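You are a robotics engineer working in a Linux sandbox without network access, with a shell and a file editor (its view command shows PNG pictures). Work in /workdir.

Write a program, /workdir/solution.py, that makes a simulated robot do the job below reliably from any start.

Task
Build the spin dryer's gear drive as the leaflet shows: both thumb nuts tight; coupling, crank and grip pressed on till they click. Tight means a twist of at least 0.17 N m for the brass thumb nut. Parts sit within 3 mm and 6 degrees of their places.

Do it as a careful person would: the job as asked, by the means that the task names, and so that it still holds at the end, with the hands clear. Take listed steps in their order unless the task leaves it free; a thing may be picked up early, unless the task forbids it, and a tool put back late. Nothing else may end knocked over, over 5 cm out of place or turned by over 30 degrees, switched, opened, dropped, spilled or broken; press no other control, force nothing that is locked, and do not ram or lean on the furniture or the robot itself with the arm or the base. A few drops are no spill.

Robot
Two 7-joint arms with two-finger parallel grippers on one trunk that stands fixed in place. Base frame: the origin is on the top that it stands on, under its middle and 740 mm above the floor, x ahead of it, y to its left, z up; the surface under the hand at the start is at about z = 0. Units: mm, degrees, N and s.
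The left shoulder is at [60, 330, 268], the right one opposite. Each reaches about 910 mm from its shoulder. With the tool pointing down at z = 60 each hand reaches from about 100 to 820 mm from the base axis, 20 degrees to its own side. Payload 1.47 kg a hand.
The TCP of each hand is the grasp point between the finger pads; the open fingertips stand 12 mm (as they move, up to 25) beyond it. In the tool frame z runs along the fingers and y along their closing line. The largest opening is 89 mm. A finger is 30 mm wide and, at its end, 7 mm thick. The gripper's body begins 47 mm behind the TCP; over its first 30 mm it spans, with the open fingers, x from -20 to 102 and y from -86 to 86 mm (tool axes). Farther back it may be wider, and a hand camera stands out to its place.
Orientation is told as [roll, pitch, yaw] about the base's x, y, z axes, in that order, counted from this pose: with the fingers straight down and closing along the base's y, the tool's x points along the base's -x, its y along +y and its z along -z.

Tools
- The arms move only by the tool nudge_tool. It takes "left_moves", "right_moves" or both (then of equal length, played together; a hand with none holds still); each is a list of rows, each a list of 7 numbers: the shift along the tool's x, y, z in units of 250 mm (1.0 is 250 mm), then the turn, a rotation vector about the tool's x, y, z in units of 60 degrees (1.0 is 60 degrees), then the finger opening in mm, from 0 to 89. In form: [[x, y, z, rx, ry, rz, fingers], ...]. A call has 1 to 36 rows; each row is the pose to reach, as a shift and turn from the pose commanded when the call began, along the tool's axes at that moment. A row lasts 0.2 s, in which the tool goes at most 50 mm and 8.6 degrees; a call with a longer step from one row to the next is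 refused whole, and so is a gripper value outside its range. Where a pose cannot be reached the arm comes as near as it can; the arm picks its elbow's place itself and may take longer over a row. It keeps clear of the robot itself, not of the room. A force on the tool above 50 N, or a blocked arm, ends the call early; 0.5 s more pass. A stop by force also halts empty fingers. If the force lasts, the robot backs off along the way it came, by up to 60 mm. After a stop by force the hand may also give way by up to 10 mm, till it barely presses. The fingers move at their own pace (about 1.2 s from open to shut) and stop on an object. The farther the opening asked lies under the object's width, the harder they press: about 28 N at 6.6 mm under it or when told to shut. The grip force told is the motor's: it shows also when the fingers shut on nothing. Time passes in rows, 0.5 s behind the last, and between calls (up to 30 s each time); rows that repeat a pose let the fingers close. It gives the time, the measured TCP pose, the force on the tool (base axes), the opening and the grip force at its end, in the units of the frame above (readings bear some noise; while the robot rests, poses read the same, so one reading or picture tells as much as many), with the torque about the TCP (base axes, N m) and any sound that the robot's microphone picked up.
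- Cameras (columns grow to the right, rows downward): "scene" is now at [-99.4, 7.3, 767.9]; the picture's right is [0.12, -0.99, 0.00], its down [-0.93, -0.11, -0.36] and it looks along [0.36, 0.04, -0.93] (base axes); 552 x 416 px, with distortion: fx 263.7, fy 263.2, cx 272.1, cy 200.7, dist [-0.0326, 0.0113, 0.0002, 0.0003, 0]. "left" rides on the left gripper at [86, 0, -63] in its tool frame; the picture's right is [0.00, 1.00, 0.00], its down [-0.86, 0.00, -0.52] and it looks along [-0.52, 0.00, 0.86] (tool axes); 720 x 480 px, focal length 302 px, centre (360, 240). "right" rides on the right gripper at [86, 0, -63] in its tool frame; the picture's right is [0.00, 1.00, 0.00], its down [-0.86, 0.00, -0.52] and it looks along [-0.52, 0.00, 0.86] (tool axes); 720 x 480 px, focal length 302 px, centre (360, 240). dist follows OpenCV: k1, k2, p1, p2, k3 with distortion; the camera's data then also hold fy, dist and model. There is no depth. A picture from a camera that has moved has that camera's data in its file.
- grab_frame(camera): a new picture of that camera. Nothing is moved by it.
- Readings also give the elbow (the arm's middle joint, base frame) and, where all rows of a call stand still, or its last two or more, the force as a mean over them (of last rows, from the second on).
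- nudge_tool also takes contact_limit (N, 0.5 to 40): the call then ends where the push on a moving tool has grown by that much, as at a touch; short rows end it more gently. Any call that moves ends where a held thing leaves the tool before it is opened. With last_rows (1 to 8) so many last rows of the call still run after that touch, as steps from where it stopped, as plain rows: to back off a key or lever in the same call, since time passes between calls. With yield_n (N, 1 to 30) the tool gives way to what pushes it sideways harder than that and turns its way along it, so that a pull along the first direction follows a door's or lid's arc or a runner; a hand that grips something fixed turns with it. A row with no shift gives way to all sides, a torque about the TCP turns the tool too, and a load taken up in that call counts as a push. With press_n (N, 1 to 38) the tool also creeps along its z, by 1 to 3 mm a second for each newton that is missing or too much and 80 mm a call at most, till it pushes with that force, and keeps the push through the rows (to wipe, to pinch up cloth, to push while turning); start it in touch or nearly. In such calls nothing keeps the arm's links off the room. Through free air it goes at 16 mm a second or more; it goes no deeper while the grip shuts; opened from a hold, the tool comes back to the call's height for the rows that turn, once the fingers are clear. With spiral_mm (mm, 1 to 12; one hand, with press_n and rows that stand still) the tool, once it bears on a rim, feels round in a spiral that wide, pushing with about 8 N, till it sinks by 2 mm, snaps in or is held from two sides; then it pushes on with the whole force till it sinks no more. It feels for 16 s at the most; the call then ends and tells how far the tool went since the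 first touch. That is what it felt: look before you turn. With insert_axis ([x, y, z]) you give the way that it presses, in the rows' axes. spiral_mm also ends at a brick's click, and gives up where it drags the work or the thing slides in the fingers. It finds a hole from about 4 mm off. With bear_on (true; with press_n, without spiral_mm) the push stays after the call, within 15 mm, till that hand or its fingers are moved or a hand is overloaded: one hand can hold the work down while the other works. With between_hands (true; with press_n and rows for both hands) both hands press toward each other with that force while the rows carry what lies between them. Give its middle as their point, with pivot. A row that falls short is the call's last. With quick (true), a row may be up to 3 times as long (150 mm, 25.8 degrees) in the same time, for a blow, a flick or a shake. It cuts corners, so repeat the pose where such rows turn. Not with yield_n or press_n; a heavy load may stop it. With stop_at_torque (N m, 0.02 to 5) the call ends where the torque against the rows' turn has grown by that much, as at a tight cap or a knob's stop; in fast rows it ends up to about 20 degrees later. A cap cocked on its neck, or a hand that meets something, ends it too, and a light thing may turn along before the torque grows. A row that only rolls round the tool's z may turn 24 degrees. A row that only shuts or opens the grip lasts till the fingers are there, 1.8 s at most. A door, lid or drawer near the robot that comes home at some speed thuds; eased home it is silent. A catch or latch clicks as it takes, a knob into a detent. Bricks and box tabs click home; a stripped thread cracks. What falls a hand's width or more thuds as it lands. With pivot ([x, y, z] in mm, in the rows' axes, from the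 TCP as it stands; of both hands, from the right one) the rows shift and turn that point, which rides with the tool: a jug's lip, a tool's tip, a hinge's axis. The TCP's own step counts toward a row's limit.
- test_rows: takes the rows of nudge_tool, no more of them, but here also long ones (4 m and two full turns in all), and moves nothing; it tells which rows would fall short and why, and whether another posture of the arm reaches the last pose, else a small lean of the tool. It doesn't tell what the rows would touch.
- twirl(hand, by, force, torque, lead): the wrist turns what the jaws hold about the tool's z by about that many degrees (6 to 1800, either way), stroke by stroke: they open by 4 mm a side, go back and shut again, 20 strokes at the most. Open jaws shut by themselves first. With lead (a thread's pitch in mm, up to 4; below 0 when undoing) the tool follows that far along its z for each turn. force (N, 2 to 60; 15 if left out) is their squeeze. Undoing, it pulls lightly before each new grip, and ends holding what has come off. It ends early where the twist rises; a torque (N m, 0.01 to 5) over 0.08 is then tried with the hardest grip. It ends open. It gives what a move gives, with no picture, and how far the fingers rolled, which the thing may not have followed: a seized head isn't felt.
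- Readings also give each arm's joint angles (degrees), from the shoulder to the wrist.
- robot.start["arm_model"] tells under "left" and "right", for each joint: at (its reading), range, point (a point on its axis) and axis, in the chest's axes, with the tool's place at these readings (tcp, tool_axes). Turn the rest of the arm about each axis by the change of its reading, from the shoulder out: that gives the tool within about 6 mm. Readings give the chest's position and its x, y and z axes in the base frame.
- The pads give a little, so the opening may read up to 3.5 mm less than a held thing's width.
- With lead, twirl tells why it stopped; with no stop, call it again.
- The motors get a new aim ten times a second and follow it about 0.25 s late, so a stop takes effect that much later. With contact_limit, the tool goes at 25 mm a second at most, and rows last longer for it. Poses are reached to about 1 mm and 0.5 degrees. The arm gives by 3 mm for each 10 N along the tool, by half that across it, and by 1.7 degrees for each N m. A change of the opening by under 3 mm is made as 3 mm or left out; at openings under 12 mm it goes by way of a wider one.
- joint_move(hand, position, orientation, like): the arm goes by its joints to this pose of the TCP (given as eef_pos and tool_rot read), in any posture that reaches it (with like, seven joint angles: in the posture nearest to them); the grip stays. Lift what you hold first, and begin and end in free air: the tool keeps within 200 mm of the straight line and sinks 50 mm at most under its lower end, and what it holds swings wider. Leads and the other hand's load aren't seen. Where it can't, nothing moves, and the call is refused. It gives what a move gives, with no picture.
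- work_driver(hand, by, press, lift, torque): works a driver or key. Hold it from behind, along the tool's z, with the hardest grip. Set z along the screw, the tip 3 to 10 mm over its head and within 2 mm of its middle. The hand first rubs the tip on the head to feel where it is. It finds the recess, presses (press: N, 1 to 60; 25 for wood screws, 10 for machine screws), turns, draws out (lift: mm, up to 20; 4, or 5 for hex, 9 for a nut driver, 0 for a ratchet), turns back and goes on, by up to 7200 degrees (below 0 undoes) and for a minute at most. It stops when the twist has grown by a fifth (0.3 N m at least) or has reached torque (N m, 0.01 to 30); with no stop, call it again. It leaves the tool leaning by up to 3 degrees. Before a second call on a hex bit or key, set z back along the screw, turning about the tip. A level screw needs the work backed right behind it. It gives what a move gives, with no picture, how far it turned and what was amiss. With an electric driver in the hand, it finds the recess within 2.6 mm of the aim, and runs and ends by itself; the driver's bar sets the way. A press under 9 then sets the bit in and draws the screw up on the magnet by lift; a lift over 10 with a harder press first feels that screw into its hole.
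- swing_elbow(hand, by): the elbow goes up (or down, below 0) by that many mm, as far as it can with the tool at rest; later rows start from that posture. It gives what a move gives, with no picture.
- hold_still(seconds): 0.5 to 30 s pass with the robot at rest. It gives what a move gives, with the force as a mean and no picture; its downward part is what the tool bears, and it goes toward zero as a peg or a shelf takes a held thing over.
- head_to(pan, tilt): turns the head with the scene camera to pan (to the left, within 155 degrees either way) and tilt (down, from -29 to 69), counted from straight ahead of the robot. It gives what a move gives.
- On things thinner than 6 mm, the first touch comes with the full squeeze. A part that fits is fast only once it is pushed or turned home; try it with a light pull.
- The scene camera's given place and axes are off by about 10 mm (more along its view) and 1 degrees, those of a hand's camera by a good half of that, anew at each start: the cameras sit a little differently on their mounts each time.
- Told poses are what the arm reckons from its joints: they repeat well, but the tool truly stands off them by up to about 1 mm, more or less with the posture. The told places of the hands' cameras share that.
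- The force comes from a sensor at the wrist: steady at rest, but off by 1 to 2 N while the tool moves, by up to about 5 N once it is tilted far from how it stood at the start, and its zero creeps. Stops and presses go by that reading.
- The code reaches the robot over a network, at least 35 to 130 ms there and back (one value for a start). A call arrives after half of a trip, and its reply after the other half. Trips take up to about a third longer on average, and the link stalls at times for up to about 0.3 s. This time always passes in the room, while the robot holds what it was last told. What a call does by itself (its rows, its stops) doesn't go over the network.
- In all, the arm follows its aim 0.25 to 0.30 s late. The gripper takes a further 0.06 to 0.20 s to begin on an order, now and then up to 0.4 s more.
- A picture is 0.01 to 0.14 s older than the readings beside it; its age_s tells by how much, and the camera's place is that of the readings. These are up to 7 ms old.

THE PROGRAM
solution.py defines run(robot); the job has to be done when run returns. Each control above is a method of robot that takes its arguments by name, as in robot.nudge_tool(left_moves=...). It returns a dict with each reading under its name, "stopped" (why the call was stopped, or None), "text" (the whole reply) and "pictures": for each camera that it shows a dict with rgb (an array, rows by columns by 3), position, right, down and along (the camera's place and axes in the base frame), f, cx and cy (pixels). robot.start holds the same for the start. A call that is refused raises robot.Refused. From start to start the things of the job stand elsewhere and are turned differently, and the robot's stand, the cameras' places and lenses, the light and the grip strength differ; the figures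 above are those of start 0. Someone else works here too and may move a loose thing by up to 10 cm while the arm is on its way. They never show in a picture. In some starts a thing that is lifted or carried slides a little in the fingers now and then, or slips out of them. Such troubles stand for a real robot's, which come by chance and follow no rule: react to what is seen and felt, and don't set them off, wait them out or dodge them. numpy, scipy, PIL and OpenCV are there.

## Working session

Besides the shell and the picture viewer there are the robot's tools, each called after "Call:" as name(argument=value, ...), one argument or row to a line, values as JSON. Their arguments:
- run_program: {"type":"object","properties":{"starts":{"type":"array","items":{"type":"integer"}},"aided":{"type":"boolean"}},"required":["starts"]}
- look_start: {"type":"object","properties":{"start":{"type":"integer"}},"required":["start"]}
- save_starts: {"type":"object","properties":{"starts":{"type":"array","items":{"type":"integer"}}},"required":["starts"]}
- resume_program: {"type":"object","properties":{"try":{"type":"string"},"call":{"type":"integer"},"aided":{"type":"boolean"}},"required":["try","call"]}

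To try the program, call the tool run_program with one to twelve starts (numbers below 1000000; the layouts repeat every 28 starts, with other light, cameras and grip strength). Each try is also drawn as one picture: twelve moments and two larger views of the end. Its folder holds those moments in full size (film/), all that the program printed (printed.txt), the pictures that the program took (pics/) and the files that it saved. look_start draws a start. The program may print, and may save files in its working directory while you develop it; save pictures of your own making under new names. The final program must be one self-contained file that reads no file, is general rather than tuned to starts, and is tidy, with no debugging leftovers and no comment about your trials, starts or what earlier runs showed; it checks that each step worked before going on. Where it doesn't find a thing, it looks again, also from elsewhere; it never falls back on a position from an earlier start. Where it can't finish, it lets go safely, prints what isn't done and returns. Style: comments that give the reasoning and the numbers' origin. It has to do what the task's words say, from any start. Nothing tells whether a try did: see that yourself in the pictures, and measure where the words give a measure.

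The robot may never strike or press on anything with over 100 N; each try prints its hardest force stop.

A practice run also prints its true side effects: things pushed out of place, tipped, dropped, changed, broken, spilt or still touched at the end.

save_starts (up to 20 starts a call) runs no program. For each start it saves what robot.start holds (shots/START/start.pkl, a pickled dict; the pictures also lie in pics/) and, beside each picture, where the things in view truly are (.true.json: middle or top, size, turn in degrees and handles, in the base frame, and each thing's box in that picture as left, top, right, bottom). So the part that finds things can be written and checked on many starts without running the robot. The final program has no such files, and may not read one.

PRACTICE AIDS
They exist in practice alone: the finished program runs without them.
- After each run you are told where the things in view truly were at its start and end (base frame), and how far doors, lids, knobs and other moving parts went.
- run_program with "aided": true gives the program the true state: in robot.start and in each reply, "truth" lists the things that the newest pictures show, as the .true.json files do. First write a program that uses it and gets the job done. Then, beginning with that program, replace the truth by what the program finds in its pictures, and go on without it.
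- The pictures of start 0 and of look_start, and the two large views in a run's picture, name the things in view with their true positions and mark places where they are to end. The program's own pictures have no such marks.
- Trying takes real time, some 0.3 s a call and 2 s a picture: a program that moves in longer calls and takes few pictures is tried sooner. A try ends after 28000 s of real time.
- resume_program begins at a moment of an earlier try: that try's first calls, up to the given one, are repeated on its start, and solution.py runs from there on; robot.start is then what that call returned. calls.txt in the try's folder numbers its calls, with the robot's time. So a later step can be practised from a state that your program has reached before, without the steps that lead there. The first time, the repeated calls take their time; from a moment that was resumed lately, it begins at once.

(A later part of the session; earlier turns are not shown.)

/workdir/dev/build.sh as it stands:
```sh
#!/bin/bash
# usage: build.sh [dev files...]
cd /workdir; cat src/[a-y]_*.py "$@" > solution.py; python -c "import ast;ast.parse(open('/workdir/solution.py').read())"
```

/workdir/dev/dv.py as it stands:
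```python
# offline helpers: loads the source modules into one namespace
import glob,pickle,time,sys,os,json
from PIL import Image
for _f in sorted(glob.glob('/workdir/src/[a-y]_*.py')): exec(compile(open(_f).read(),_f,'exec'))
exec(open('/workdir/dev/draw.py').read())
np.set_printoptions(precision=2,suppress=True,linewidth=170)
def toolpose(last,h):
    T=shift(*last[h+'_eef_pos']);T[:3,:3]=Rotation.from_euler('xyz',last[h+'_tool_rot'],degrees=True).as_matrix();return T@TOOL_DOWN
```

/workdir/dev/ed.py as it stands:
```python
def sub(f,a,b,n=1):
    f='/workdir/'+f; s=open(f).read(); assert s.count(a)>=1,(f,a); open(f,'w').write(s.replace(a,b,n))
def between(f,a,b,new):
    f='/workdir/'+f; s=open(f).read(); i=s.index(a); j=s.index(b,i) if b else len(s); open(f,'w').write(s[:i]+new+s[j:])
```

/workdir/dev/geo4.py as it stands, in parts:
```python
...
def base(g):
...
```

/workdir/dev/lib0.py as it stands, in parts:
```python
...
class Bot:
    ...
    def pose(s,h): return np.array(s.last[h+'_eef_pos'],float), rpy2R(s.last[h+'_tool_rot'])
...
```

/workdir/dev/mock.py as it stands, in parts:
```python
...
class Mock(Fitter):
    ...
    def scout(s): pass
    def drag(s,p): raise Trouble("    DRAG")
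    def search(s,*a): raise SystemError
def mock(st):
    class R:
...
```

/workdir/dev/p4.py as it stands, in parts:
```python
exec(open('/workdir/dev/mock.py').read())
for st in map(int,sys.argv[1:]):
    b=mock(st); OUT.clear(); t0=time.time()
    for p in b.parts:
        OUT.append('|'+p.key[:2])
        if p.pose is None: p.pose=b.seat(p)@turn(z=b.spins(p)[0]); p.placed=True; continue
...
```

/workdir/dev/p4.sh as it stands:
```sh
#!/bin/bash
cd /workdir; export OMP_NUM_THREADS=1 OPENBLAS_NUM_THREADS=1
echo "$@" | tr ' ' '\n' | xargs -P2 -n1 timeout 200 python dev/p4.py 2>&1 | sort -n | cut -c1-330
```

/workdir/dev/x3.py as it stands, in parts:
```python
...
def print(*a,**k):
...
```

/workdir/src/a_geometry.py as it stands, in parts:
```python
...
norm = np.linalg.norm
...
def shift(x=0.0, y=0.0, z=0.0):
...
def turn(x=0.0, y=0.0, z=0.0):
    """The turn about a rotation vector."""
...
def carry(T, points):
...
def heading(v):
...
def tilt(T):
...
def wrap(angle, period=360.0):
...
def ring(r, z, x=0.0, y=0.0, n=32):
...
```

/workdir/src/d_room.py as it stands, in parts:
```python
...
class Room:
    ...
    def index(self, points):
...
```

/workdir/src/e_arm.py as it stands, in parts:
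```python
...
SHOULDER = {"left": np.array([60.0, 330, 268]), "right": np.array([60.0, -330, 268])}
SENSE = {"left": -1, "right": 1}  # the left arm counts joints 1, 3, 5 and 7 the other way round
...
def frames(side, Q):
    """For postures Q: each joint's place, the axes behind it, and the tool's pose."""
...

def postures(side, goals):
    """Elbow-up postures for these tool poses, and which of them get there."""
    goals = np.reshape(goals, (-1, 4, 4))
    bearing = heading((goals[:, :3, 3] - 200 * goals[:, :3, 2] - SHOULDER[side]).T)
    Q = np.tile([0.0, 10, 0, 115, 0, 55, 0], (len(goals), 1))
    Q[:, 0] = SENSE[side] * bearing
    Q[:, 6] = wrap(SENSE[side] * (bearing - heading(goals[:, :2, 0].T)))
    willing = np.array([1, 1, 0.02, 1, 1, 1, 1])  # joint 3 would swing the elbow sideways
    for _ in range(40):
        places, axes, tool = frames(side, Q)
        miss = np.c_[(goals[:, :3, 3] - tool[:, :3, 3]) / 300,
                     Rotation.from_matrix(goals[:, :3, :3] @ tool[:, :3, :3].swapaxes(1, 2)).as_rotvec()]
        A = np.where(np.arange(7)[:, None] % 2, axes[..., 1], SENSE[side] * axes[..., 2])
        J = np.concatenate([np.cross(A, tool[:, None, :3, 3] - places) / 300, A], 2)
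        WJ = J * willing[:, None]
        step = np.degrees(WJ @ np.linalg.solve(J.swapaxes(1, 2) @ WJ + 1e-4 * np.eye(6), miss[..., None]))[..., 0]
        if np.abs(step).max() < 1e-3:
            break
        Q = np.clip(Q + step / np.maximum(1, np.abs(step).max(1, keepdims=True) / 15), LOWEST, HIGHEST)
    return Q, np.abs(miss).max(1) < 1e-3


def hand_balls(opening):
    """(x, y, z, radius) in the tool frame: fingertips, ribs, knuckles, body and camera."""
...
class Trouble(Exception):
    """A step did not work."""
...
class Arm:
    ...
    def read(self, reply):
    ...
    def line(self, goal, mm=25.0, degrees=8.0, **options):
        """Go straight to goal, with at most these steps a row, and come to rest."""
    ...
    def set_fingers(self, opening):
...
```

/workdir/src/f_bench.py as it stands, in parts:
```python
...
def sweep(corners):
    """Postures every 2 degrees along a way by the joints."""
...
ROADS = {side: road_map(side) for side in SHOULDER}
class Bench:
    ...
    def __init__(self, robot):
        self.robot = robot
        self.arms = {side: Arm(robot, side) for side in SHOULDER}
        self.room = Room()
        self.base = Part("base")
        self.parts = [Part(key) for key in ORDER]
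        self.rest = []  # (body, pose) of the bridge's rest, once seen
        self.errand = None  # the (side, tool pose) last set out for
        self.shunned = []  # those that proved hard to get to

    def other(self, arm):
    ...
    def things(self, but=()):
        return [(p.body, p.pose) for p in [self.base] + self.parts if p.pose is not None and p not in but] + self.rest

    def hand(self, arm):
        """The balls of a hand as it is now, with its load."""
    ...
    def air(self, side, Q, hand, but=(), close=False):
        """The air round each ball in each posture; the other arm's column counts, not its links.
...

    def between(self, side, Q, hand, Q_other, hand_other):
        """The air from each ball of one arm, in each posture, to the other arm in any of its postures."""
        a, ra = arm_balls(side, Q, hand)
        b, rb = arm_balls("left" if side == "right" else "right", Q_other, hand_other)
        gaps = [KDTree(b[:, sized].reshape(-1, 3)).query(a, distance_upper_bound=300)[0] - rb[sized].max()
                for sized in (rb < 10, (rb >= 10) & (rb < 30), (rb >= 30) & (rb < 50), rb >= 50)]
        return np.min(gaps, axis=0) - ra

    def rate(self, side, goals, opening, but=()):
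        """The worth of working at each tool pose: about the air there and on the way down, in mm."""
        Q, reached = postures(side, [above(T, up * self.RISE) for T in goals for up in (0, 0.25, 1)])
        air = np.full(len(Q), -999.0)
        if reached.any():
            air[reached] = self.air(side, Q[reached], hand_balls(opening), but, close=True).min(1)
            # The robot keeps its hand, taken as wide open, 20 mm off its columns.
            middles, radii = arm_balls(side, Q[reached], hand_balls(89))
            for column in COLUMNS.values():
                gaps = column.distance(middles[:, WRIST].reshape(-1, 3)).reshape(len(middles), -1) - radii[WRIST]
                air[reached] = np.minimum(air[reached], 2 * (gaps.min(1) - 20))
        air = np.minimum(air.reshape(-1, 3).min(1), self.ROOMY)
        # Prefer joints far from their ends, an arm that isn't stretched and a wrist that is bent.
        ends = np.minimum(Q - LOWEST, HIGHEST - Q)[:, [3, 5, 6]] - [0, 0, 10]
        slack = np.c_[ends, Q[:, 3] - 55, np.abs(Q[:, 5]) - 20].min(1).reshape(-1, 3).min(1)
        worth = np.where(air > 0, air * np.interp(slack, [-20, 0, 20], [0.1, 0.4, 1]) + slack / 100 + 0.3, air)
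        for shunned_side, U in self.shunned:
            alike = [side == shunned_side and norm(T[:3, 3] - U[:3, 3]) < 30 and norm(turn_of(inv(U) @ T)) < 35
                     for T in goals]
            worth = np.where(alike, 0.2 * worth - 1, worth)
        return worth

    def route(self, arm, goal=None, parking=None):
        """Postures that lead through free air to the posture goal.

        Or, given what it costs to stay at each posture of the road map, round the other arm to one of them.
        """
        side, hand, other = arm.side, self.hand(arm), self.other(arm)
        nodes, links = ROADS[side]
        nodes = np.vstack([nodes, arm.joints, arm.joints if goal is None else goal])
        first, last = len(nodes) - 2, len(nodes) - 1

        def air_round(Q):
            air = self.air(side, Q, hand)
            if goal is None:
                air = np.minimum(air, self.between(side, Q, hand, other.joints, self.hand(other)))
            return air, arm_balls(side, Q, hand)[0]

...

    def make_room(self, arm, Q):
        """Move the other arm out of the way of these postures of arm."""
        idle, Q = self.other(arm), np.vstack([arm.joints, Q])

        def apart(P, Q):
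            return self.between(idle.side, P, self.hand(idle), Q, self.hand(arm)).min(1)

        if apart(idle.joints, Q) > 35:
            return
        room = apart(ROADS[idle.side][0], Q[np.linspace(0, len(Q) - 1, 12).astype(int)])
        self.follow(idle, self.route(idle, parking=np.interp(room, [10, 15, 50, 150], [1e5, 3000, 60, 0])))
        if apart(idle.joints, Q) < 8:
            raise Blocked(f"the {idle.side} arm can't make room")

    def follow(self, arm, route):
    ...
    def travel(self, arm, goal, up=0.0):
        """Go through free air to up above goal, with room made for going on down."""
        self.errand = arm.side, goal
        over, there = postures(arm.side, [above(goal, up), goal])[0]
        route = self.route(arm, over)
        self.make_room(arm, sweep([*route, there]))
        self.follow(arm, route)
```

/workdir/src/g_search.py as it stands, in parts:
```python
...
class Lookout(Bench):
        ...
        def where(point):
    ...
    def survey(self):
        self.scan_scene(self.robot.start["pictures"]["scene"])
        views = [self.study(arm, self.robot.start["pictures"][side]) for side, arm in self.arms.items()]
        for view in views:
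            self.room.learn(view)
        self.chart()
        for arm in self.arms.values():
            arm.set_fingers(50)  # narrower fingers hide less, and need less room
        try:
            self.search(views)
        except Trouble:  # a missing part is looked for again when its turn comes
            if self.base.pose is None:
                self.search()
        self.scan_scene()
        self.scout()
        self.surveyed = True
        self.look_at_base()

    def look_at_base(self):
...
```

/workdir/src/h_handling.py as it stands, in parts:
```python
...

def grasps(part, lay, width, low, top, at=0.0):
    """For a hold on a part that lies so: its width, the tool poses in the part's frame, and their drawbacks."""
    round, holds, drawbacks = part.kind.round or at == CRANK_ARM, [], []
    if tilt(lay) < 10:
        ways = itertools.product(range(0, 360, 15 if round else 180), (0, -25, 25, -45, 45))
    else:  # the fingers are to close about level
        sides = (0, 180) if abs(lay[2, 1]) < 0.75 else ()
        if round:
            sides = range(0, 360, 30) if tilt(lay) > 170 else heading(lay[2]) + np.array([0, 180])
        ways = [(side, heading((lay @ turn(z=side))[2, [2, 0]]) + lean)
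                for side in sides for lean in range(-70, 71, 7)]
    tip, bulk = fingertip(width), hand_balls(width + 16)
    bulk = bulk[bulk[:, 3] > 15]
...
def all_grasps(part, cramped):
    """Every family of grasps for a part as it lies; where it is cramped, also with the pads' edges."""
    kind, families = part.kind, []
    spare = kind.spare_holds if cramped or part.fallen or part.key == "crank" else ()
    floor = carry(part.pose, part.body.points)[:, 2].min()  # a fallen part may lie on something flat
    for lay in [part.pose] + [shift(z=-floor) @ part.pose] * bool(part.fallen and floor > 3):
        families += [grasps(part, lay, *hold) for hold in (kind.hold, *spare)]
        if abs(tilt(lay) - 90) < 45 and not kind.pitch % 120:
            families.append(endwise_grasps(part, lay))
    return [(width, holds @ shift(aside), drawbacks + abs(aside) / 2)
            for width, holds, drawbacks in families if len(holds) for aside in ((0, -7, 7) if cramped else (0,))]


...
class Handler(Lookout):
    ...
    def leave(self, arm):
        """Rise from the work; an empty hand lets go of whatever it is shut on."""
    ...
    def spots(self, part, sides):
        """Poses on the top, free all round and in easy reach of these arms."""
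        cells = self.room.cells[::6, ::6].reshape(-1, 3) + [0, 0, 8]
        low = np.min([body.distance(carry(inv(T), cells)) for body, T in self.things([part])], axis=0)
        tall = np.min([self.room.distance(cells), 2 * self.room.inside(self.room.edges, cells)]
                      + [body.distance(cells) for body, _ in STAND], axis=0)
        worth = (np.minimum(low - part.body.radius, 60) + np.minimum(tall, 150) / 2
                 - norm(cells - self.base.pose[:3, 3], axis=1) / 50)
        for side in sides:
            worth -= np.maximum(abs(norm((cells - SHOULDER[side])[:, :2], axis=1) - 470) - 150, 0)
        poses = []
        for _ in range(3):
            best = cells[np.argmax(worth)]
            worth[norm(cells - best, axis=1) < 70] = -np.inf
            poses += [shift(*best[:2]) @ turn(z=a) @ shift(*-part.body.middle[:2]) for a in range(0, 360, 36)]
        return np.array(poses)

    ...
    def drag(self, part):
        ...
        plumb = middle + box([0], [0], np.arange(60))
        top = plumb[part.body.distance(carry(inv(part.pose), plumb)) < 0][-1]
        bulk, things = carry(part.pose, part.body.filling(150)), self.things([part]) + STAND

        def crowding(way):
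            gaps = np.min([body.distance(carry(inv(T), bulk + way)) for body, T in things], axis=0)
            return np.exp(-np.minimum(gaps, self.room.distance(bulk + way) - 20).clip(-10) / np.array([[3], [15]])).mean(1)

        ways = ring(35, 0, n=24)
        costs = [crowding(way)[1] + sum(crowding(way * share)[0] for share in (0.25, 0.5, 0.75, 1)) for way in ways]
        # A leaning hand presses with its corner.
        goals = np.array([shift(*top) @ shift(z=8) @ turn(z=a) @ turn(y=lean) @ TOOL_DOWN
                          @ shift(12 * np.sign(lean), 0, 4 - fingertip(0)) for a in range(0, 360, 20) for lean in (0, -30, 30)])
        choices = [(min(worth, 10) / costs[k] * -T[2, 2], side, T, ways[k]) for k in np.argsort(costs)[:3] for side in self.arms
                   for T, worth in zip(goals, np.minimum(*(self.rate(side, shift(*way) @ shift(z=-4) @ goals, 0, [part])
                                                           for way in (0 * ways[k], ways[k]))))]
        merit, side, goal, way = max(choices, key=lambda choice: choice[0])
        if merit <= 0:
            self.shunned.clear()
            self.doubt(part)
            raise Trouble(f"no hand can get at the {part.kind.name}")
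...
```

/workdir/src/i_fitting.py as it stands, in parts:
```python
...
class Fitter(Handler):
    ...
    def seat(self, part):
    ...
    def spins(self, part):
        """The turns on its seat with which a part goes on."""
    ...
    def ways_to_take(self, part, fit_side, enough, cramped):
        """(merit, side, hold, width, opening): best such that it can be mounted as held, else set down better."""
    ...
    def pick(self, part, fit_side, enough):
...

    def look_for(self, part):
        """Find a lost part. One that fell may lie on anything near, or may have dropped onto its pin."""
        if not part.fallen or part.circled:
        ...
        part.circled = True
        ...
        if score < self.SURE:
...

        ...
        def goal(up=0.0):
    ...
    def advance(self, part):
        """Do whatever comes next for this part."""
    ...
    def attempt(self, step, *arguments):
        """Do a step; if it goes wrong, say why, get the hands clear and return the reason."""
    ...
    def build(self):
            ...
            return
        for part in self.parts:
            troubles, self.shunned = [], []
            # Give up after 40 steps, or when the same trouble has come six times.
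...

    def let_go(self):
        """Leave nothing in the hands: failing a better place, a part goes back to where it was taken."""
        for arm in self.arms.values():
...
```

```bash
cd /workdir && python - <<'E'
exec(open('dev/ed.py').read())
f='src/f_bench.py'
sub(f,'''        self.errand = None  # the''','''        self.planned = []  # (body, pose) of parts that are taken to be mounted already, for thinking ahead
        self.sectors = {side: (-180, 180) for side in SHOULDER}  # within which each shoulder swings freely
        self.errand = None  # the''')
sub(f,'''        return [(p.body, p.pose) for p in [self.base] + self.parts if p.pose is not None and p not in but] + self.rest
''','''        found = [(p.body, p.pose) for p in [self.base] + self.parts if p.pose is not None and p not in but]
        return found + self.rest + self.planned
''')
sub(f,'''    def between(self, side''','''    def find_sectors(self):
        """From the base, how far each arm can swing before the post or a wall leaves it little room."""
        for side, (nodes, _) in ROADS.items():
            tight = np.setdiff1d(nodes[:, 0], nodes[self.air(side, nodes, hand_balls(50)).min(1) > 18, 0])
            ahead = swing_to(side, self.base.pose[:3, 3])
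            self.sectors[side] = tight[tight < ahead - 12].max(initial=-180), tight[tight > ahead + 12].min(initial=180)

    def cut_off(self, side, swings):
        return (swings < self.sectors[side][0]) | (swings > self.sectors[side][1])

    def between(self, side''')
sub(f,'''        worth = np.where(air > 0, air * np.interp(slack, [-20, 0, 20], [0.1, 0.4, 1]) + slack / 100 + 0.3, air)
''','''        ease = np.interp(slack, [-20, 0, 20], [0.1, 0.4, 1]) * np.where(self.cut_off(side, Q[::3, 0]), 0.3, 1)
        worth = np.where(air > 0, air * ease + slack / 100 + 0.3, air)
''')
f='src/e_arm.py'
sub(f,'''def postures(side, goals):''','''def swing_to(side, points):
    """The first joint's reading with the arm towards these points."""
    return SENSE[side] * heading((points - SHOULDER[side]).T)


def postures(side, goals):''')
sub(f,'''    bearing = heading((goals[:, :3, 3] - 200 * goals[:, :3, 2] - SHOULDER[side]).T)
''','')
sub(f,'''    Q[:, 0] = SENSE[side] * bearing
    Q[:, 6] = wrap(SENSE[side] * (bearing - heading(goals[:, :2, 0].T)))
''','''    Q[:, 0] = swing_to(side, goals[:, :3, 3] - 200 * goals[:, :3, 2])
    Q[:, 6] = wrap(Q[:, 0] - SENSE[side] * heading(goals[:, :2, 0].T))
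''')
f='src/g_search.py'
sub(f,'''        self.surveyed = True
        self.look''','''        self.surveyed = True
        self.find_sectors()
        self.look''')
f='src/h_handling.py'
sub(f,'''def grasps(part, lay, width, low, top, at=0.0):''','''def grasps(part, lay, width, low, top, at=0.0, leans=(0, -25, 25, -45, 45)):''')
sub(f,'''15 if round else 180), (0, -25, 25, -45, 45))''','''15 if round else 180), leans)''')
sub(f,'''        if abs(tilt(lay) - 90) < 45 and not kind.pitch % 120:''','''        if cramped and tilt(lay) < 10:
            families.append(grasps(part, lay, *kind.hold, leans=(-12, 12, -35, 35, -55, 55)))
        if abs(tilt(lay) - 90) < 45 and not kind.pitch % 120:''')
sub(f,'''axis=1) - 470) - 150, 0)
''','''axis=1) - 470) - 150, 0)
            worth -= 100 * self.cut_off(side, swing_to(side, cells))
''')
sub(f,'''        ways = ring(35, 0, n=24)
''','''        ways = ring(35, 0, n=24)
        if part.kind.round and abs(tilt(part.pose) - 90) < 5:  # across its axis it would roll away
            ways = ways[abs(ways @ part.pose[:3, 2]) > 31]
''')
sub(f,'''for lean in (0, -30, 30)])''','''for lean in (0, -20, 20, -35, 35)])''')
f='src/i_fitting.py'
sub(f,'''    def look_for(self, part):''','''    def free_up(self, part):
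        """Take up a part that the growing drive would shut in, to move it into the open."""
        if part.pose is None or norm((part.pose - self.base.pose)[:3, 3]) > 220:
            return
        side = min(SHOULDER, key=lambda side: norm(SHOULDER[side] - self.base.pose[:3, 3]))
        self.planned = [(p.body, self.seat(p) @ turn(z=self.spins(p)[0])) for p in self.parts[:self.parts.index(part)]]
        later = self.ways_to_take(part, side, np.inf, cramped=False)
        self.planned = []
        if not later and self.ways_to_take(part, side, np.inf, cramped=True):
            self.pick(part, side, np.inf)

    def look_for(self, part):''')
sub(f,'''        for part in self.parts:
            troubles, self.shunned = [], []''','''        for part in self.parts[1:]:
            self.attempt(self.free_up, part)
            self.let_go()
        for part in self.parts:
            troubles, self.shunned = [], []''')
between(f,'''        """Leave nothing in the hands''',None,'''        """Leave nothing in the hands: failing a better place, a part is lowered right where it is."""
        for arm in self.arms.values():
            for _ in range(3):
                if arm.load:
                    self.attempt(self.set_down, arm, arm.side)
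            if arm.load:
                arm.clear_z, arm.load = arm.pose[2, 3], None
                arm.line(shift(z=-arm.clear_z) @ arm.pose, mm=5, contact_limit=4)
                arm.set_fingers(arm.opening + 16)
                self.attempt(self.leave, arm)
''')
sub('dev/p4.py','''    for p in b.parts:
        OUT.append('|\'''','''    b.find_sectors()
    for p in b.parts[1:]:
        n=len(OUT); b.attempt(b.free_up,p); b.let_go()
        if len(OUT)>n: OUT.append('<'+p.key[:2])
    for p in b.parts:
        b.shunned=[]; OUT.append('|\'''')
E
grep -n "free_up" -A12 src/i_fitting.py | head -30 >/dev/null; time dev/p4.sh 10 13 16 24 21 4
```

```text
4 |pi l16 M16 |wh l19/25 l24 M17 |sp l12 M8 |ye l18 M17 |br l24 M17 |nu l16 M11 s168 |nu l11 M13 s168 |co l14 M19 |cr l24/55 l13 M18 |gr l26/83 [right arm finds no free wa] l22/90 l14/41 l15 M20 30s
10 |pi r26 M16 |wh r26 M18 |sp l14 M9 |ye r26 M21 |br l26 M21 |nu r18 M14 s168 |nu l18 M16 s168 |co r15/35 r16 M23 |cr l14/69 [right arm finds no free wa] FAIL |gr r26/111 r25/41 r26 M26 52s
13 |pi r15 M13 |wh r15 M15 |sp l19 M15 |ye l26 M26 |br r14 M16 |nu r22/25 r14 M13 s168 |nu r13/25 r26 M8 s168 |co l26 M26 |cr r26/55 r26 M19 |gr [DRAG] FAIL 41s
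16 |pi r21/25 [left arm finds no free way] r13/25 [left arm finds no free way] r8/45 l26 M20 |wh r23 M18 |sp r21/45 l20 M9 |ye r20 M21 |br r17 M20 |nu r12 M13 s168 |nu r12 M12 s168 |co r16 M22 |cr l26/90 r14/55 r12 M25 |gr l23/20 r17 M26 43s
21 |pi l21/25 r17 M16 |wh r17 M18 |sp r16/45 l10 M14 |ye r26/45 [left arm finds no free way] r25 M19 |br r16 M18 |nu r17 M13 s168 |nu r12 M12 s168 |co r12 M19 |cr r9/41 r18 M20 |gr r26/55 r16 M24 40s
24 r11/104 <gr |pi r23 M16 |wh r26/25 r19 M18 |sp l26 M9 |ye r24 M21 |br l25/25 l20 M21 |nu r16 M14 s168 |nu l15 M16 s168 |co l23 M25 |cr r12/62 r14 M25 |gr r17/34 r16 M26 39s
real	2m5.898s
user	4m2.254s
sys	0m4.726s
```

```bash
cd /workdir && cat > dev/p6.py <<'E'
__name__='x'
exec(open('/workdir/dev/p5.py').read())
def route(s,arm,goal=None,parking=None,**k):
    try: r=Bench.route(s,arm,goal,parking,**k)
    except Trouble:
        h=s.hand(arm); a0=s.air(arm.side,arm.joints,h); print('NOWAY',arm.side,arm.joints.round(),arm.pose[:3,3].round(),None if goal is None else goal.round(),a0.min().round(),a0.argmin(),'other',s.other(arm).joints.round(),s.other(arm).pose[:3,3].round(),None if parking is None else (parking.min().round(),np.unique(ROADS[arm.side][0][parking<1e4,0])));raise
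    if V: print(arm.side,'park' if goal is None else 'go',[list(map(int,q[[0,1,3,6]])) for q in r],frames(arm.side,r[-1])[2][0][:3,3].round()); 
    return r
Mock.route=route
b=mock(int(sys.argv[1])); b.find_sectors(); print(b.sectors,b.base.pose[:3,3])
for a in b.arms.values(): a.opening=50
for p in b.parts:
  V=p.key==sys.argv[2]
  for k in range(4):
    try: b.advance(p)
    except Trouble as e: print(e);b.shunned.append(b.errand); [b.leave(a) for a in b.arms.values()]
    if p.done: break
  if V: break
E
export OMP_NUM_THREADS=1; python dev/p6.py 10 crank > /tmp/a & python dev/p6.py 4 grip > /tmp/b; wait; cat /tmp/a /tmp/b
```

```text
{'left': (np.float64(-180.0), np.float64(180.0)), 'right': (np.float64(-180.0), np.float64(180.0))} [234.83 -32.1    0.  ]
left go [[0, -6, 127, 90], [96, -6, 127, -30], [98, 22, 106, -14]] [  16. -130.  109.]
right park [[56, -27, 153, -9], [0, -29, 135, -30], [-48, -1, 132, -30]] [ 348. -650.  150.]
left go [[98, 22, 106, -14], [96, 13, 80, -30], [60, 13, 80, 90], [55, 38, 99, 155]] [389. 114. 103.]
NOWAY right [-48.  -2.   0. 132.   0.  49. -30.] [ 348. -650.  150.] None 48.0 43 other [ 98.  22.  -0. 107.  -7.  71. -14.] [  16. -130.  107.] (np.float64(1259.0), array([-156., -144., -132., -120., -108.,  -96.,  -84.,  -72.,  -60.]))
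the right arm finds no free way
left go [[98, 22, 106, -14], [96, 13, 80, -30], [60, 13, 80, 90], [46, 31, 113, 155]] [419. 204. 103.]
NOWAY right [-48.  -2.   0. 132.   0.  49. -30.] [ 348. -650.  150.] None 48.0 43 other [ 98.  22.  -0. 107.  -7.  71. -14.] [  16. -130.  107.] (np.float64(1259.0), array([-156., -144., -132., -120., -108.,  -96.,  -84.,  -72.,  -60.]))
the right arm finds no free way
left go [[98, 22, 106, -14], [96, 13, 80, -30], [0, 13, 80, -150], [-12, 27, 119, -160]] [376. 251. 103.]
NOWAY right [-48.  -2.   0. 132.   0.  49. -30.] [ 348. -650.  150.] None 48.0 43 other [ 98.  22.  -0. 107.  -7.  71. -14.] [  16. -130.  107.] (np.float64(1502.0), array([-156., -144., -132., -120., -108.,  -96.,  -84.,  -72.]))
the right arm finds no free way
{'left': (np.float64(-180.0), np.float64(180.0)), 'right': (np.float64(48.0), np.float64(96.0))} [321.28 254.79   0.  ]
left go [[9, -39, 158, 94], [87, 11, 122, -7]] [  86. -125.  113.]
NOWAY right [ 48.  18.   0.  62.   0. 100.  30.] [421.  71. 420.] None 12.0 0 other [ 10. -39.   0. 158.   0.  61.  94.] [324. 285. 182.] (np.float64(48.0), array([-168., -156., -144., -132., -120., -108.,  -96.,  -84.,  -72.,  -60.,  -48.,   36.,  108.,  120.,  132.,  144.,  156.,  168.]))
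the right arm finds no free way
left go [[9, -39, 158, 94], [73, 12, 123, 50]] [ 113. -114.  107.]
right park [[48, 17, 61, 30], [36, 17, 61, 30]] [497. -13. 420.]
left go [[73, 12, 123, 50], [-34, -13, 152, 1]] [341. 525. 111.]
left go [[-34, -13, 152, 1], [-12, -1, 132, 90], [-1, 10, 133, 149]] [375. 478. 102.]
```

```bash
cd /workdir && python - <<'E'
exec(open('dev/ed.py').read())
f='src/f_bench.py'
sub(f,'''    def route(self, arm, goal=None, parking=None):
        """Postures that lead through free air to the posture goal.

        Or, given what it costs to stay at each posture of the road map, round the other arm to one of them.
        """''','''    def route(self, arm, goal=None, parking=None, round_other=True):
        """Postures that lead through free air to the posture goal.

        Or, given what it costs to stay at each posture of the road map, to one of them.
        """''')
sub(f,'''            if goal is None:
                air = np.minimum(air, self.between''','''            if round_other:
                air = np.minimum(air, self.between''')
between(f,'''        route = self.route(arm, over)
''',None,'''        route = self.route(arm, over, round_other=False)
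        try:
            self.make_room(arm, sweep([*route, there]))
        except Blocked:  # the other arm is cornered: it is enough if it clears the goal
            self.make_room(arm, sweep([over, there]), enough=15)
            route = self.route(arm, over)
        self.follow(arm, route)
''')
sub(f,'def make_room(self, arm, Q):','def make_room(self, arm, Q, enough=35):')
sub(f,'if apart(idle.joints, Q) > 35:','if apart(idle.joints, Q) > enough:')
sub('dev/mock.py','''    def drag(s,p): raise Trouble("    DRAG")
''','''    def drag(s,p):
        T=p.pose; Fitter.drag(s,p); p.pose=shift(*(p.last_place-carry(T,p.body.middle))*[1,1,0])@T; OUT.append('DRAG'+s.errand[0][0]+str((p.pose-T)[:2,3].round()))
''')
E
time dev/p4.sh 10 13 16 4 21
```

```text
4 |pi l16 M16 |wh l19/25 l24 M17 |sp l12 M8 |ye l18 M17 |br l24 M17 |nu l16 M11 s168 |nu l11 M13 s168 |co l14 M19 |cr l24/55 l13 M18 |gr l26/83 l14/41 l15 M20 33s
10 |pi r26 M16 |wh r26 M18 |sp l14 M9 |ye r26 M21 |br l26 M21 |nu r18 M14 s168 |nu l18 M16 s168 |co r15/35 r16 M23 |cr l14/69 r26 M25 |gr r26/111 r25/41 r26 M26 45s
13 |pi r15 M13 |wh r15 M15 |sp l19 M15 |ye l26 M26 |br r14 M16 |nu r22/25 r14 M13 s168 |nu r13/25 r26 M8 s168 |co l26 M26 |cr r26/55 r26 M19 |gr DRAGr[30. -1.] r7/125 l26/55 r15 M25 44s
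16 |pi r21/25 l26 M20 |wh r23 M18 |sp r21/45 l20 M9 |ye r20 M21 |br r17 M20 |nu r12 M13 s168 |nu r12 M12 s168 |co r16 M22 |cr l26/90 r14/55 r12 M25 |gr l23/20 r17 M26 44s
21 |pi l21/25 r17 M16 |wh r17 M18 |sp r16/45 l10 M14 |ye r26/45 r25 M19 |br r16 M18 |nu r17 M13 s168 |nu r12 M12 s168 |co r12 M19 |cr r9/41 r18 M20 |gr r26/55 r16 M24 40s
real	2m0.019s
user	3m23.218s
sys	0m4.137s
```

```bash
cd /workdir && rm -rf runs/017* runs/018* runs/019* runs/021* runs/022* runs/023* runs/024* && dev/build.sh dev/x_common.py dev/x3.py
```

```text
(no output)
```

Call:
run_program(
  starts=[5,7,8,9,10,13,16,24],
  aided=true,
)

```text
start 5: the program ran to its end; ended at 929 s after 422 calls; force stops 0; side effects: none; picture: runs/028_start5/film.png
truly, at the start (base frame, mm): red pinion middle [438.0, -415.0, 28.0], turned -49.0 degrees; white double gear middle [300.0, -89.0, 16.0], turned -114.0 degrees; black spacer middle [146.0, -248.0, 7.0], turned 68.0 degrees; yellow crank gear middle [150.0, -18.0, 31.0], turned 109.0 degrees; silver bridge plate middle [354.0, -552.0, 18.0], turned -95.0 degrees; brass thumb nut middle [440.0, -124.0, 7.0], turned -138.0 degrees; brass thumb nut middle [259.0, -549.0, 7.0], turned 97.0 degrees; green coupling middle [257.0, -440.0, 8.0], turned 117.0 degrees; grey crank middle [277.0, -191.0, 11.0], turned 1.0 degrees; black crank grip middle [389.0, -366.0, 11.0], turned 173.0 degrees
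truly, at the end (base frame, mm): white double gear middle [321.0, -307.0, 28.0], turned -112.0 degrees; yellow crank gear middle [321.0, -270.0, 54.0], turned -153.0 degrees; silver bridge plate middle [321.0, -300.0, 48.0], turned -90.0 degrees; brass thumb nut middle [321.0, -213.0, 58.0], turned 25.0 degrees; brass thumb nut middle [321.0, -389.0, 58.0], turned 81.0 degrees; green coupling middle [321.0, -341.0, 67.0], turned -68.0 degrees; grey crank middle [321.0, -238.0, 92.0], turned -91.0 degrees; black crank grip middle [322.0, -206.0, 103.0], turned -1.0 degrees; yellow spares bin middle [588.0, 251.0, 35.0], turned -92.0 degrees; gear drive leaflet middle [617.0, -417.0, 133.0], turned -96.0 degrees; bridge rest middle [354.0, -554.0, 7.0], turned -95.0 degrees; yellow spares bin middle [368.0, 259.0, 35.0], turned -87.0 degrees
the black spacer is not where it was
done: 10 cpu 76 trust [0.93 0.94]

start 7: the program ran to its end; ended at 984 s after 438 calls; force stops 0; side effects: none; picture: runs/028_start7/film.png
truly, at the start (base frame, mm): red pinion middle [453.0, -376.0, 28.0], turned 99.0 degrees; white double gear middle [187.0, -297.0, 16.0], turned 117.0 degrees; black spacer middle [256.0, -160.0, 7.0], turned 86.0 degrees; yellow crank gear middle [332.0, -124.0, 31.0], turned 112.0 degrees; silver bridge plate middle [352.0, -523.0, 18.0], turned -81.0 degrees; brass thumb nut middle [440.0, -297.0, 7.0], turned 103.0 degrees; brass thumb nut middle [227.0, -487.0, 7.0], turned -173.0 degrees; green coupling middle [387.0, -653.0, 8.0], turned -91.0 degrees; grey crank middle [217.0, -414.0, 11.0], turned 173.0 degrees; black crank grip middle [128.0, -476.0, 11.0], turned 50.0 degrees; yellow spares bin middle [543.0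, 266.0, 35.0], turned -88.0 degrees
truly, at the end (base frame, mm): white double gear middle [314.0, -309.0, 28.0], turned 38.0 degrees; yellow crank gear middle [311.0, -271.0, 54.0], turned 94.0 degrees; silver bridge plate middle [313.0, -301.0, 48.0], turned -86.0 degrees; brass thumb nut middle [320.0, -390.0, 58.0], turned -30.0 degrees; brass thumb nut middle [307.0, -214.0, 58.0], turned 54.0 degrees; green coupling middle [316.0, -342.0, 68.0], turned -58.0 degrees; grey crank middle [308.0, -240.0, 92.0], turned -86.0 degrees; black crank grip middle [306.0, -207.0, 103.0], turned 175.0 degrees; yellow spares bin middle [543.0, 266.0, 35.0], turned -88.0 degrees; gear drive leaflet middle [605.0, -403.0, 133.0], turned -90.0 degrees; bridge rest middle [353.0, -525.0, 7.0], turned -81.0 degrees
the white double gear is not where it was
done: 10 cpu 74 trust [0.9  0.96]

start 8: the program ran to its end; ended at 985 s after 455 calls; force stops 0; side effects: none; picture: runs/028_start8/film.png
truly, at the start (base frame, mm): red pinion middle [315.0, -53.0, 28.0], turned 169.0 degrees; white double gear middle [163.0, -172.0, 16.0], turned -6.0 degrees; black spacer middle [259.0, -133.0, 7.0], turned -90.0 degrees; yellow crank gear middle [209.0, -9.0, 31.0], turned 87.0 degrees; silver bridge plate middle [425.0, -512.0, 18.0], turned -79.0 degrees; brass thumb nut middle [438.0, -217.0, 7.0], turned 67.0 degrees; brass thumb nut middle [220.0, -275.0, 7.0], turned -42.0 degrees; green coupling middle [504.0, -490.0, 8.0], turned -13.0 degrees; grey crank middle [209.0, -444.0, 11.0], turned 45.0 degrees; black crank grip middle [259.0, -337.0, 11.0], turned 123.0 degrees; bridge rest middle [426.0, -514.0, 7.0], turned -79.0 degrees;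 gear drive leaflet middle [645.0, -299.0, 133.0], turned -84.0 degrees; yellow spares bin middle [501.0, -819.0, 35.0], turned -84.0 degrees
truly, at the end (base frame, mm): white double gear middle [333.0, -278.0, 28.0], turned 2.0 degrees; yellow crank gear middle [326.0, -242.0, 54.0], turned 154.0 degrees; silver bridge plate middle [332.0, -272.0, 48.0], turned -79.0 degrees; brass thumb nut middle [349.0, -358.0, 58.0], turned 66.0 degrees; brass thumb nut middle [315.0, -185.0, 58.0], turned 129.0 degrees; green coupling middle [340.0, -310.0, 68.0], turned -121.0 degrees; grey crank middle [322.0, -211.0, 93.0], turned -81.0 degrees; black crank grip middle [316.0, -180.0, 104.0], turned -166.0 degrees; gear drive leaflet middle [645.0, -299.0, 133.0], turned -84.0 degrees; bridge rest middle [426.0, -514.0, 7.0], turned -79.0 degrees
the right arm did not get there: stopped (right hand): the held thing left the tool; the commanded pose is now the measured one
the red pinion slipped out of the fingers
the right arm did not get there: stopped (right hand): the held thing left the tool; the commanded pose is now the measured one
the grey crank slipped out of the fingers
done: 10 cpu 89 trust [0.96 0.93]

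start 9: the program ran to its end; ended at 1505 s after 729 calls; force stops 0; side effects: none; picture: runs/028_start9/film.png
truly, at the start (base frame, mm): red pinion middle [262.0, -372.0, 28.0], turned -16.0 degrees; white double gear middle [154.0, -92.0, 16.0], turned -147.0 degrees; black spacer middle [399.0, -270.0, 7.0], turned 6.0 degrees; yellow crank gear middle [321.0, -51.0, 31.0], turned -40.0 degrees; silver bridge plate middle [345.0, -508.0, 18.0], turned -83.0 degrees; brass thumb nut middle [218.0, -322.0, 7.0], turned 52.0 degrees; brass thumb nut middle [251.0, -552.0, 7.0], turned 134.0 degrees; green coupling middle [370.0, -656.0, 8.0], turned 66.0 degrees; grey crank middle [188.0, -406.0, 11.0], turned -138.0 degrees; black crank grip middle [398.0, -346.0, 11.0], turned 108.0 degrees; gear drive leaflet middle [599.0, -296.0, 133.0], turned -74.0 degrees; yellow spares bin middle [516.0, 303.0, 35.0], turned -86.0 degrees
truly, at the end (base frame, mm): red pinion middle [307.0, -311.0, 40.0], turned -5.0 degrees; white double gear middle [304.0, -278.0, 28.0], turned -93.0 degrees; yellow crank gear middle [300.0, -240.0, 54.0], turned -90.0 degrees; silver bridge plate middle [303.0, -270.0, 48.0], turned -85.0 degrees; brass thumb nut middle [294.0, -184.0, 58.0], turned 155.0 degrees; brass thumb nut middle [312.0, -359.0, 58.0], turned -175.0 degrees; green coupling middle [307.0, -311.0, 68.0], turned -141.0 degrees; grey crank middle [296.0, -209.0, 92.0], turned -85.0 degrees; black crank grip middle [293.0, -177.0, 103.0], turned 6.0 degrees; gear drive leaflet middle [599.0, -296.0, 133.0], turned -74.0 degrees; bridge rest middle [346.0, -511.0, 7.0], turned -83.0 degrees; yellow spares bin middle [516.0, 303.0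, 35.0], turned -86.0 degrees
the right arm did not get there: stopped (right hand): the held thing left the tool; the commanded pose is now the measured one
the grey crank slipped out of the fingers
the grey crank is not where it was
there is no room to look from several sides
not found: grey crank
not found: grey crank
the right arm did not get there: out of reach
the fingers missed the grey crank
the grey crank is not where it was
done: 10 cpu 190 trust [0.97 0.95]

start 10: the program ran to its end; ended at 987 s after 459 calls; force stops 0; side effects: none; picture: runs/028_start10/film.png
truly, at the start (base frame, mm): red pinion middle [210.0, 269.0, 28.0], turned -87.0 degrees; white double gear middle [345.0, 128.0, 16.0], turned -82.0 degrees; black spacer middle [218.0, -164.0, 7.0], turned -145.0 degrees; yellow crank gear middle [202.0, 201.0, 31.0], turned 18.0 degrees; silver bridge plate middle [252.0, -290.0, 18.0], turned -96.0 degrees; brass thumb nut middle [391.0, -108.0, 7.0], turned 70.0 degrees; brass thumb nut middle [138.0, 116.0, 7.0], turned 87.0 degrees; green coupling middle [164.0, -370.0, 8.0], turned 168.0 degrees; grey crank middle [59.0, -114.0, 11.0], turned -26.0 degrees; black crank grip middle [152.0, 60.0, 11.0], turned -115.0 degrees; gear drive leaflet middle [545.0, -105.0, 133.0], turned -104.0 degrees; bridge rest middle [252.0, -292.0, 7.0], turned -96.0 degrees
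truly, at the end (base frame, mm): white double gear middle [229.0, -20.0, 28.0], turned 117.0 degrees; yellow crank gear middle [234.0, 17.0, 54.0], turned -99.0 degrees; silver bridge plate middle [231.0, -14.0, 48.0], turned -98.0 degrees; brass thumb nut middle [242.0, 74.0, 58.0], turned 38.0 degrees; brass thumb nut middle [218.0, -100.0, 58.0], turned 111.0 degrees; green coupling middle [225.0, -53.0, 67.0], turned 75.0 degrees; grey crank middle [239.0, 47.0, 93.0], turned -98.0 degrees; black crank grip middle [243.0, 78.0, 105.0], turned -21.0 degrees; gear drive leaflet middle [545.0, -105.0, 133.0], turned -104.0 degrees; yellow spares bin middle [573.0, 494.0, 35.0], turned -100.0 degrees; yellow spares bin middle [357.0, 535.0, 35.0], turned -95.0 degrees; bridge rest middle [252.0, -293.0, 7.0], turned -95.0 degrees
done: 10 cpu 85 trust [0.93 0.95]

start 13: the program ran to its end; ended at 1509 s after 695 calls; force stops 0; side effects: none; picture: runs/028_start13/film.png
truly, at the start (base frame, mm): red pinion middle [250.0, -37.0, 28.0], turned -111.0 degrees; white double gear middle [161.0, -28.0, 16.0], turned 156.0 degrees; black spacer middle [202.0, -117.0, 7.0], turned -12.0 degrees; yellow crank gear middle [187.0, -208.0, 31.0], turned -95.0 degrees; silver bridge plate middle [339.0, -507.0, 18.0], turned -112.0 degrees; brass thumb nut middle [32.0, -461.0, 7.0], turned 59.0 degrees; brass thumb nut middle [212.0, -461.0, 7.0], turned -89.0 degrees; green coupling middle [207.0, -298.0, 8.0], turned -171.0 degrees; grey crank middle [472.0, -517.0, 11.0], turned -177.0 degrees; black crank grip middle [142.0, -394.0, 11.0], turned -167.0 degrees; gear drive leaflet middle [586.0, -150.0, 133.0], turned -83.0 degrees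; yellow spares bin middle [356.0, -797.0, 35.0], turned -96.0 degrees
truly, at the end (base frame, mm): white double gear middle [301.0, -233.0, 28.0], turned -48.0 degrees; yellow crank gear middle [302.0, -196.0, 54.0], turned 94.0 degrees; silver bridge plate middle [301.0, -227.0, 48.0], turned -90.0 degrees; brass thumb nut middle [303.0, -139.0, 58.0], turned 69.0 degrees; brass thumb nut middle [301.0, -315.0, 58.0], turned -164.0 degrees; green coupling middle [301.0, -267.0, 67.0], turned -113.0 degrees; grey crank middle [301.0, -165.0, 93.0], turned -88.0 degrees; black crank grip middle [142.0, -394.0, 11.0], turned -167.0 degrees; bridge rest middle [339.0, -509.0, 7.0], turned -112.0 degrees; yellow spares bin middle [577.0, 320.0, 35.0], turned -93.0 degrees; yellow spares bin middle [357.0, 333.0, 35.0], turned -88.0 degrees; yellow spares bin middle [356.0, -797.0, 35.0], turned -96.0 degrees
the right arm did not get there: stopped (right hand): the held thing left the tool; the commanded pose is now the measured one
the white double gear slipped out of the fingers
the white double gear is not where it was
the brass thumb nut slipped out of the fingers
the right hand did not get there: out of reach
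the right hand did not get there: out of reach
no hand can get at the black crank grip
the black crank grip is turned otherwise than it seemed
the right hand did not get there: out of reach
the right hand did not get there: out of reach
no hand can get at the black crank grip
the black crank grip is turned otherwise than it seemed
the right hand did not get there: out of reach
the right hand did not get there: out of reach
done: 9 cpu 223 trust [0.94 0.94]

start 16: the program ran to its end; ended at 747 s after 442 calls; force stops 0; side effects: none; picture: runs/028_start16/film.png
truly, at the start (base frame, mm): red pinion middle [73.0, 73.0, 28.0], turned -133.0 degrees; white double gear middle [194.0, 154.0, 16.0], turned -171.0 degrees; black spacer middle [87.0, 209.0, 7.0], turned 27.0 degrees; yellow crank gear middle [312.0, 4.0, 31.0], turned -32.0 degrees; silver bridge plate middle [446.0, -253.0, 18.0], turned -28.0 degrees; brass thumb nut middle [297.0, -369.0, 7.0], turned 28.0 degrees; brass thumb nut middle [361.0, -311.0, 7.0], turned 163.0 degrees; green coupling middle [384.0, -71.0, 8.0], turned -142.0 degrees; grey crank middle [219.0, -221.0, 11.0], turned -129.0 degrees; black crank grip middle [224.0, -322.0, 11.0], turned 45.0 degrees; gear drive leaflet middle [497.0, 56.0, 133.0], turned -46.0 degrees; bridge rest middle [449.0, -254.0, 7.0], turned -28.0 degrees; yellow spares bin middle [631.0, -448.0, 35.0], turned -55.0 degrees
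truly, at the end (base frame, mm): red pinion middle [242.0, -84.0, 40.0], turned 41.0 degrees; white double gear middle [220.0, -58.0, 28.0], turned 131.0 degrees; black spacer middle [-331.0, 120.0, 9.0], turned -73.0 degrees; yellow crank gear middle [312.0, 4.0, 31.0], turned -32.0 degrees; silver bridge plate middle [446.0, -253.0, 18.0], turned -28.0 degrees; brass thumb nut middle [297.0, -369.0, 7.0], turned 28.0 degrees; brass thumb nut middle [361.0, -311.0, 7.0], turned 163.0 degrees; green coupling middle [384.0, -71.0, 8.0], turned -142.0 degrees; grey crank middle [219.0, -221.0, 11.0], turned -129.0 degrees; black crank grip middle [224.0, -322.0, 11.0], turned 45.0 degrees; yellow spares bin middle [-110.0, 405.0, 35.0], turned -47.0 degrees
the left arm did not get there: stopped (left hand): the held thing left the tool; the commanded pose is now the measured one
the black spacer slipped out of the fingers
the black spacer slipped out of the fingers
done: 2 cpu 95 trust [0.93 0.96]

start 24: the program ran to its end; ended at 584 s after 230 calls; force stops 0; side effects: wg bridge is still touched; picture: runs/028_start24/film.png
truly, at the start (base frame, mm): red pinion middle [118.0, 183.0, 28.0], turned -18.0 degrees; white double gear middle [113.0, 71.0, 16.0], turned -71.0 degrees; black spacer middle [335.0, -170.0, 7.0], turned -74.0 degrees; yellow crank gear middle [271.0, 129.0, 31.0], turned 68.0 degrees; silver bridge plate middle [255.0, -354.0, 18.0], turned -129.0 degrees; brass thumb nut middle [349.0, 69.0, 7.0], turned -113.0 degrees; brass thumb nut middle [368.0, -60.0, 7.0], turned 41.0 degrees; green coupling middle [320.0, -125.0, 8.0], turned 176.0 degrees; grey crank middle [48.0, -197.0, 11.0], turned -95.0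 degrees; black crank grip middle [123.0, 0.0, 11.0], turned -176.0 degrees; bridge rest middle [253.0, -356.0, 7.0], turned -129.0 degrees; gear drive leaflet middle [519.0, -137.0, 133.0], turned -104.0 degrees; yellow spares bin middle [393.0, -653.0, 35.0], turned -100.0 degrees; yellow spares bin middle [173.0, -631.0, 35.0], turned -106.0 degrees
truly, at the end (base frame, mm): red pinion middle [214.0, -99.0, 40.0], turned 93.0 degrees; white double gear middle [219.0, -66.0, 28.0], turned 144.0 degrees; yellow crank gear middle [227.0, -31.0, 54.0], turned 146.0 degrees; silver bridge plate middle [217.0, -98.0, 121.0], turned -99.0 degrees; brass thumb nut middle [368.0, -60.0, 7.0], turned 41.0 degrees; green coupling middle [320.0, -125.0, 8.0], turned 176.0 degrees; grey crank middle [48.0, -197.0, 11.0], turned -95.0 degrees; black crank grip middle [123.0, 0.0, 11.0], turned -176.0 degrees; gear drive leaflet middle [519.0, -137.0, 133.0], turned -104.0 degrees
the black crank grip is not where it was
the white double gear is not where it was
the silver bridge plate won't go on
the silver bridge plate won't go on
the silver bridge plate won't go on
the silver bridge plate won't go on
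there is no place for the silver bridge plate
there is no place for the silver bridge plate
there is no place for the silver bridge plate
there is no place for the silver bridge plate
there is no place for the silver bridge plate
there is no place for the silver bridge plate
there is no place for the silver bridge plate
there is no place for the silver bridge plate
there is no place for the silver bridge plate
Traceback (most recent call last):
  File "solution.py", line 2160, in run
    try: b.build(); b.let_go()
  File "solution.py", line 2016, in let_go
    self.attempt(self.set_down, arm, arm.side)
  File "solution.py", line 2142, in attempt
    if s.troubles>CAP: raise RuntimeError('too many troubles')
RuntimeError: too many troubles

done: 4 cpu 62 trust [0.91 0.96]
```

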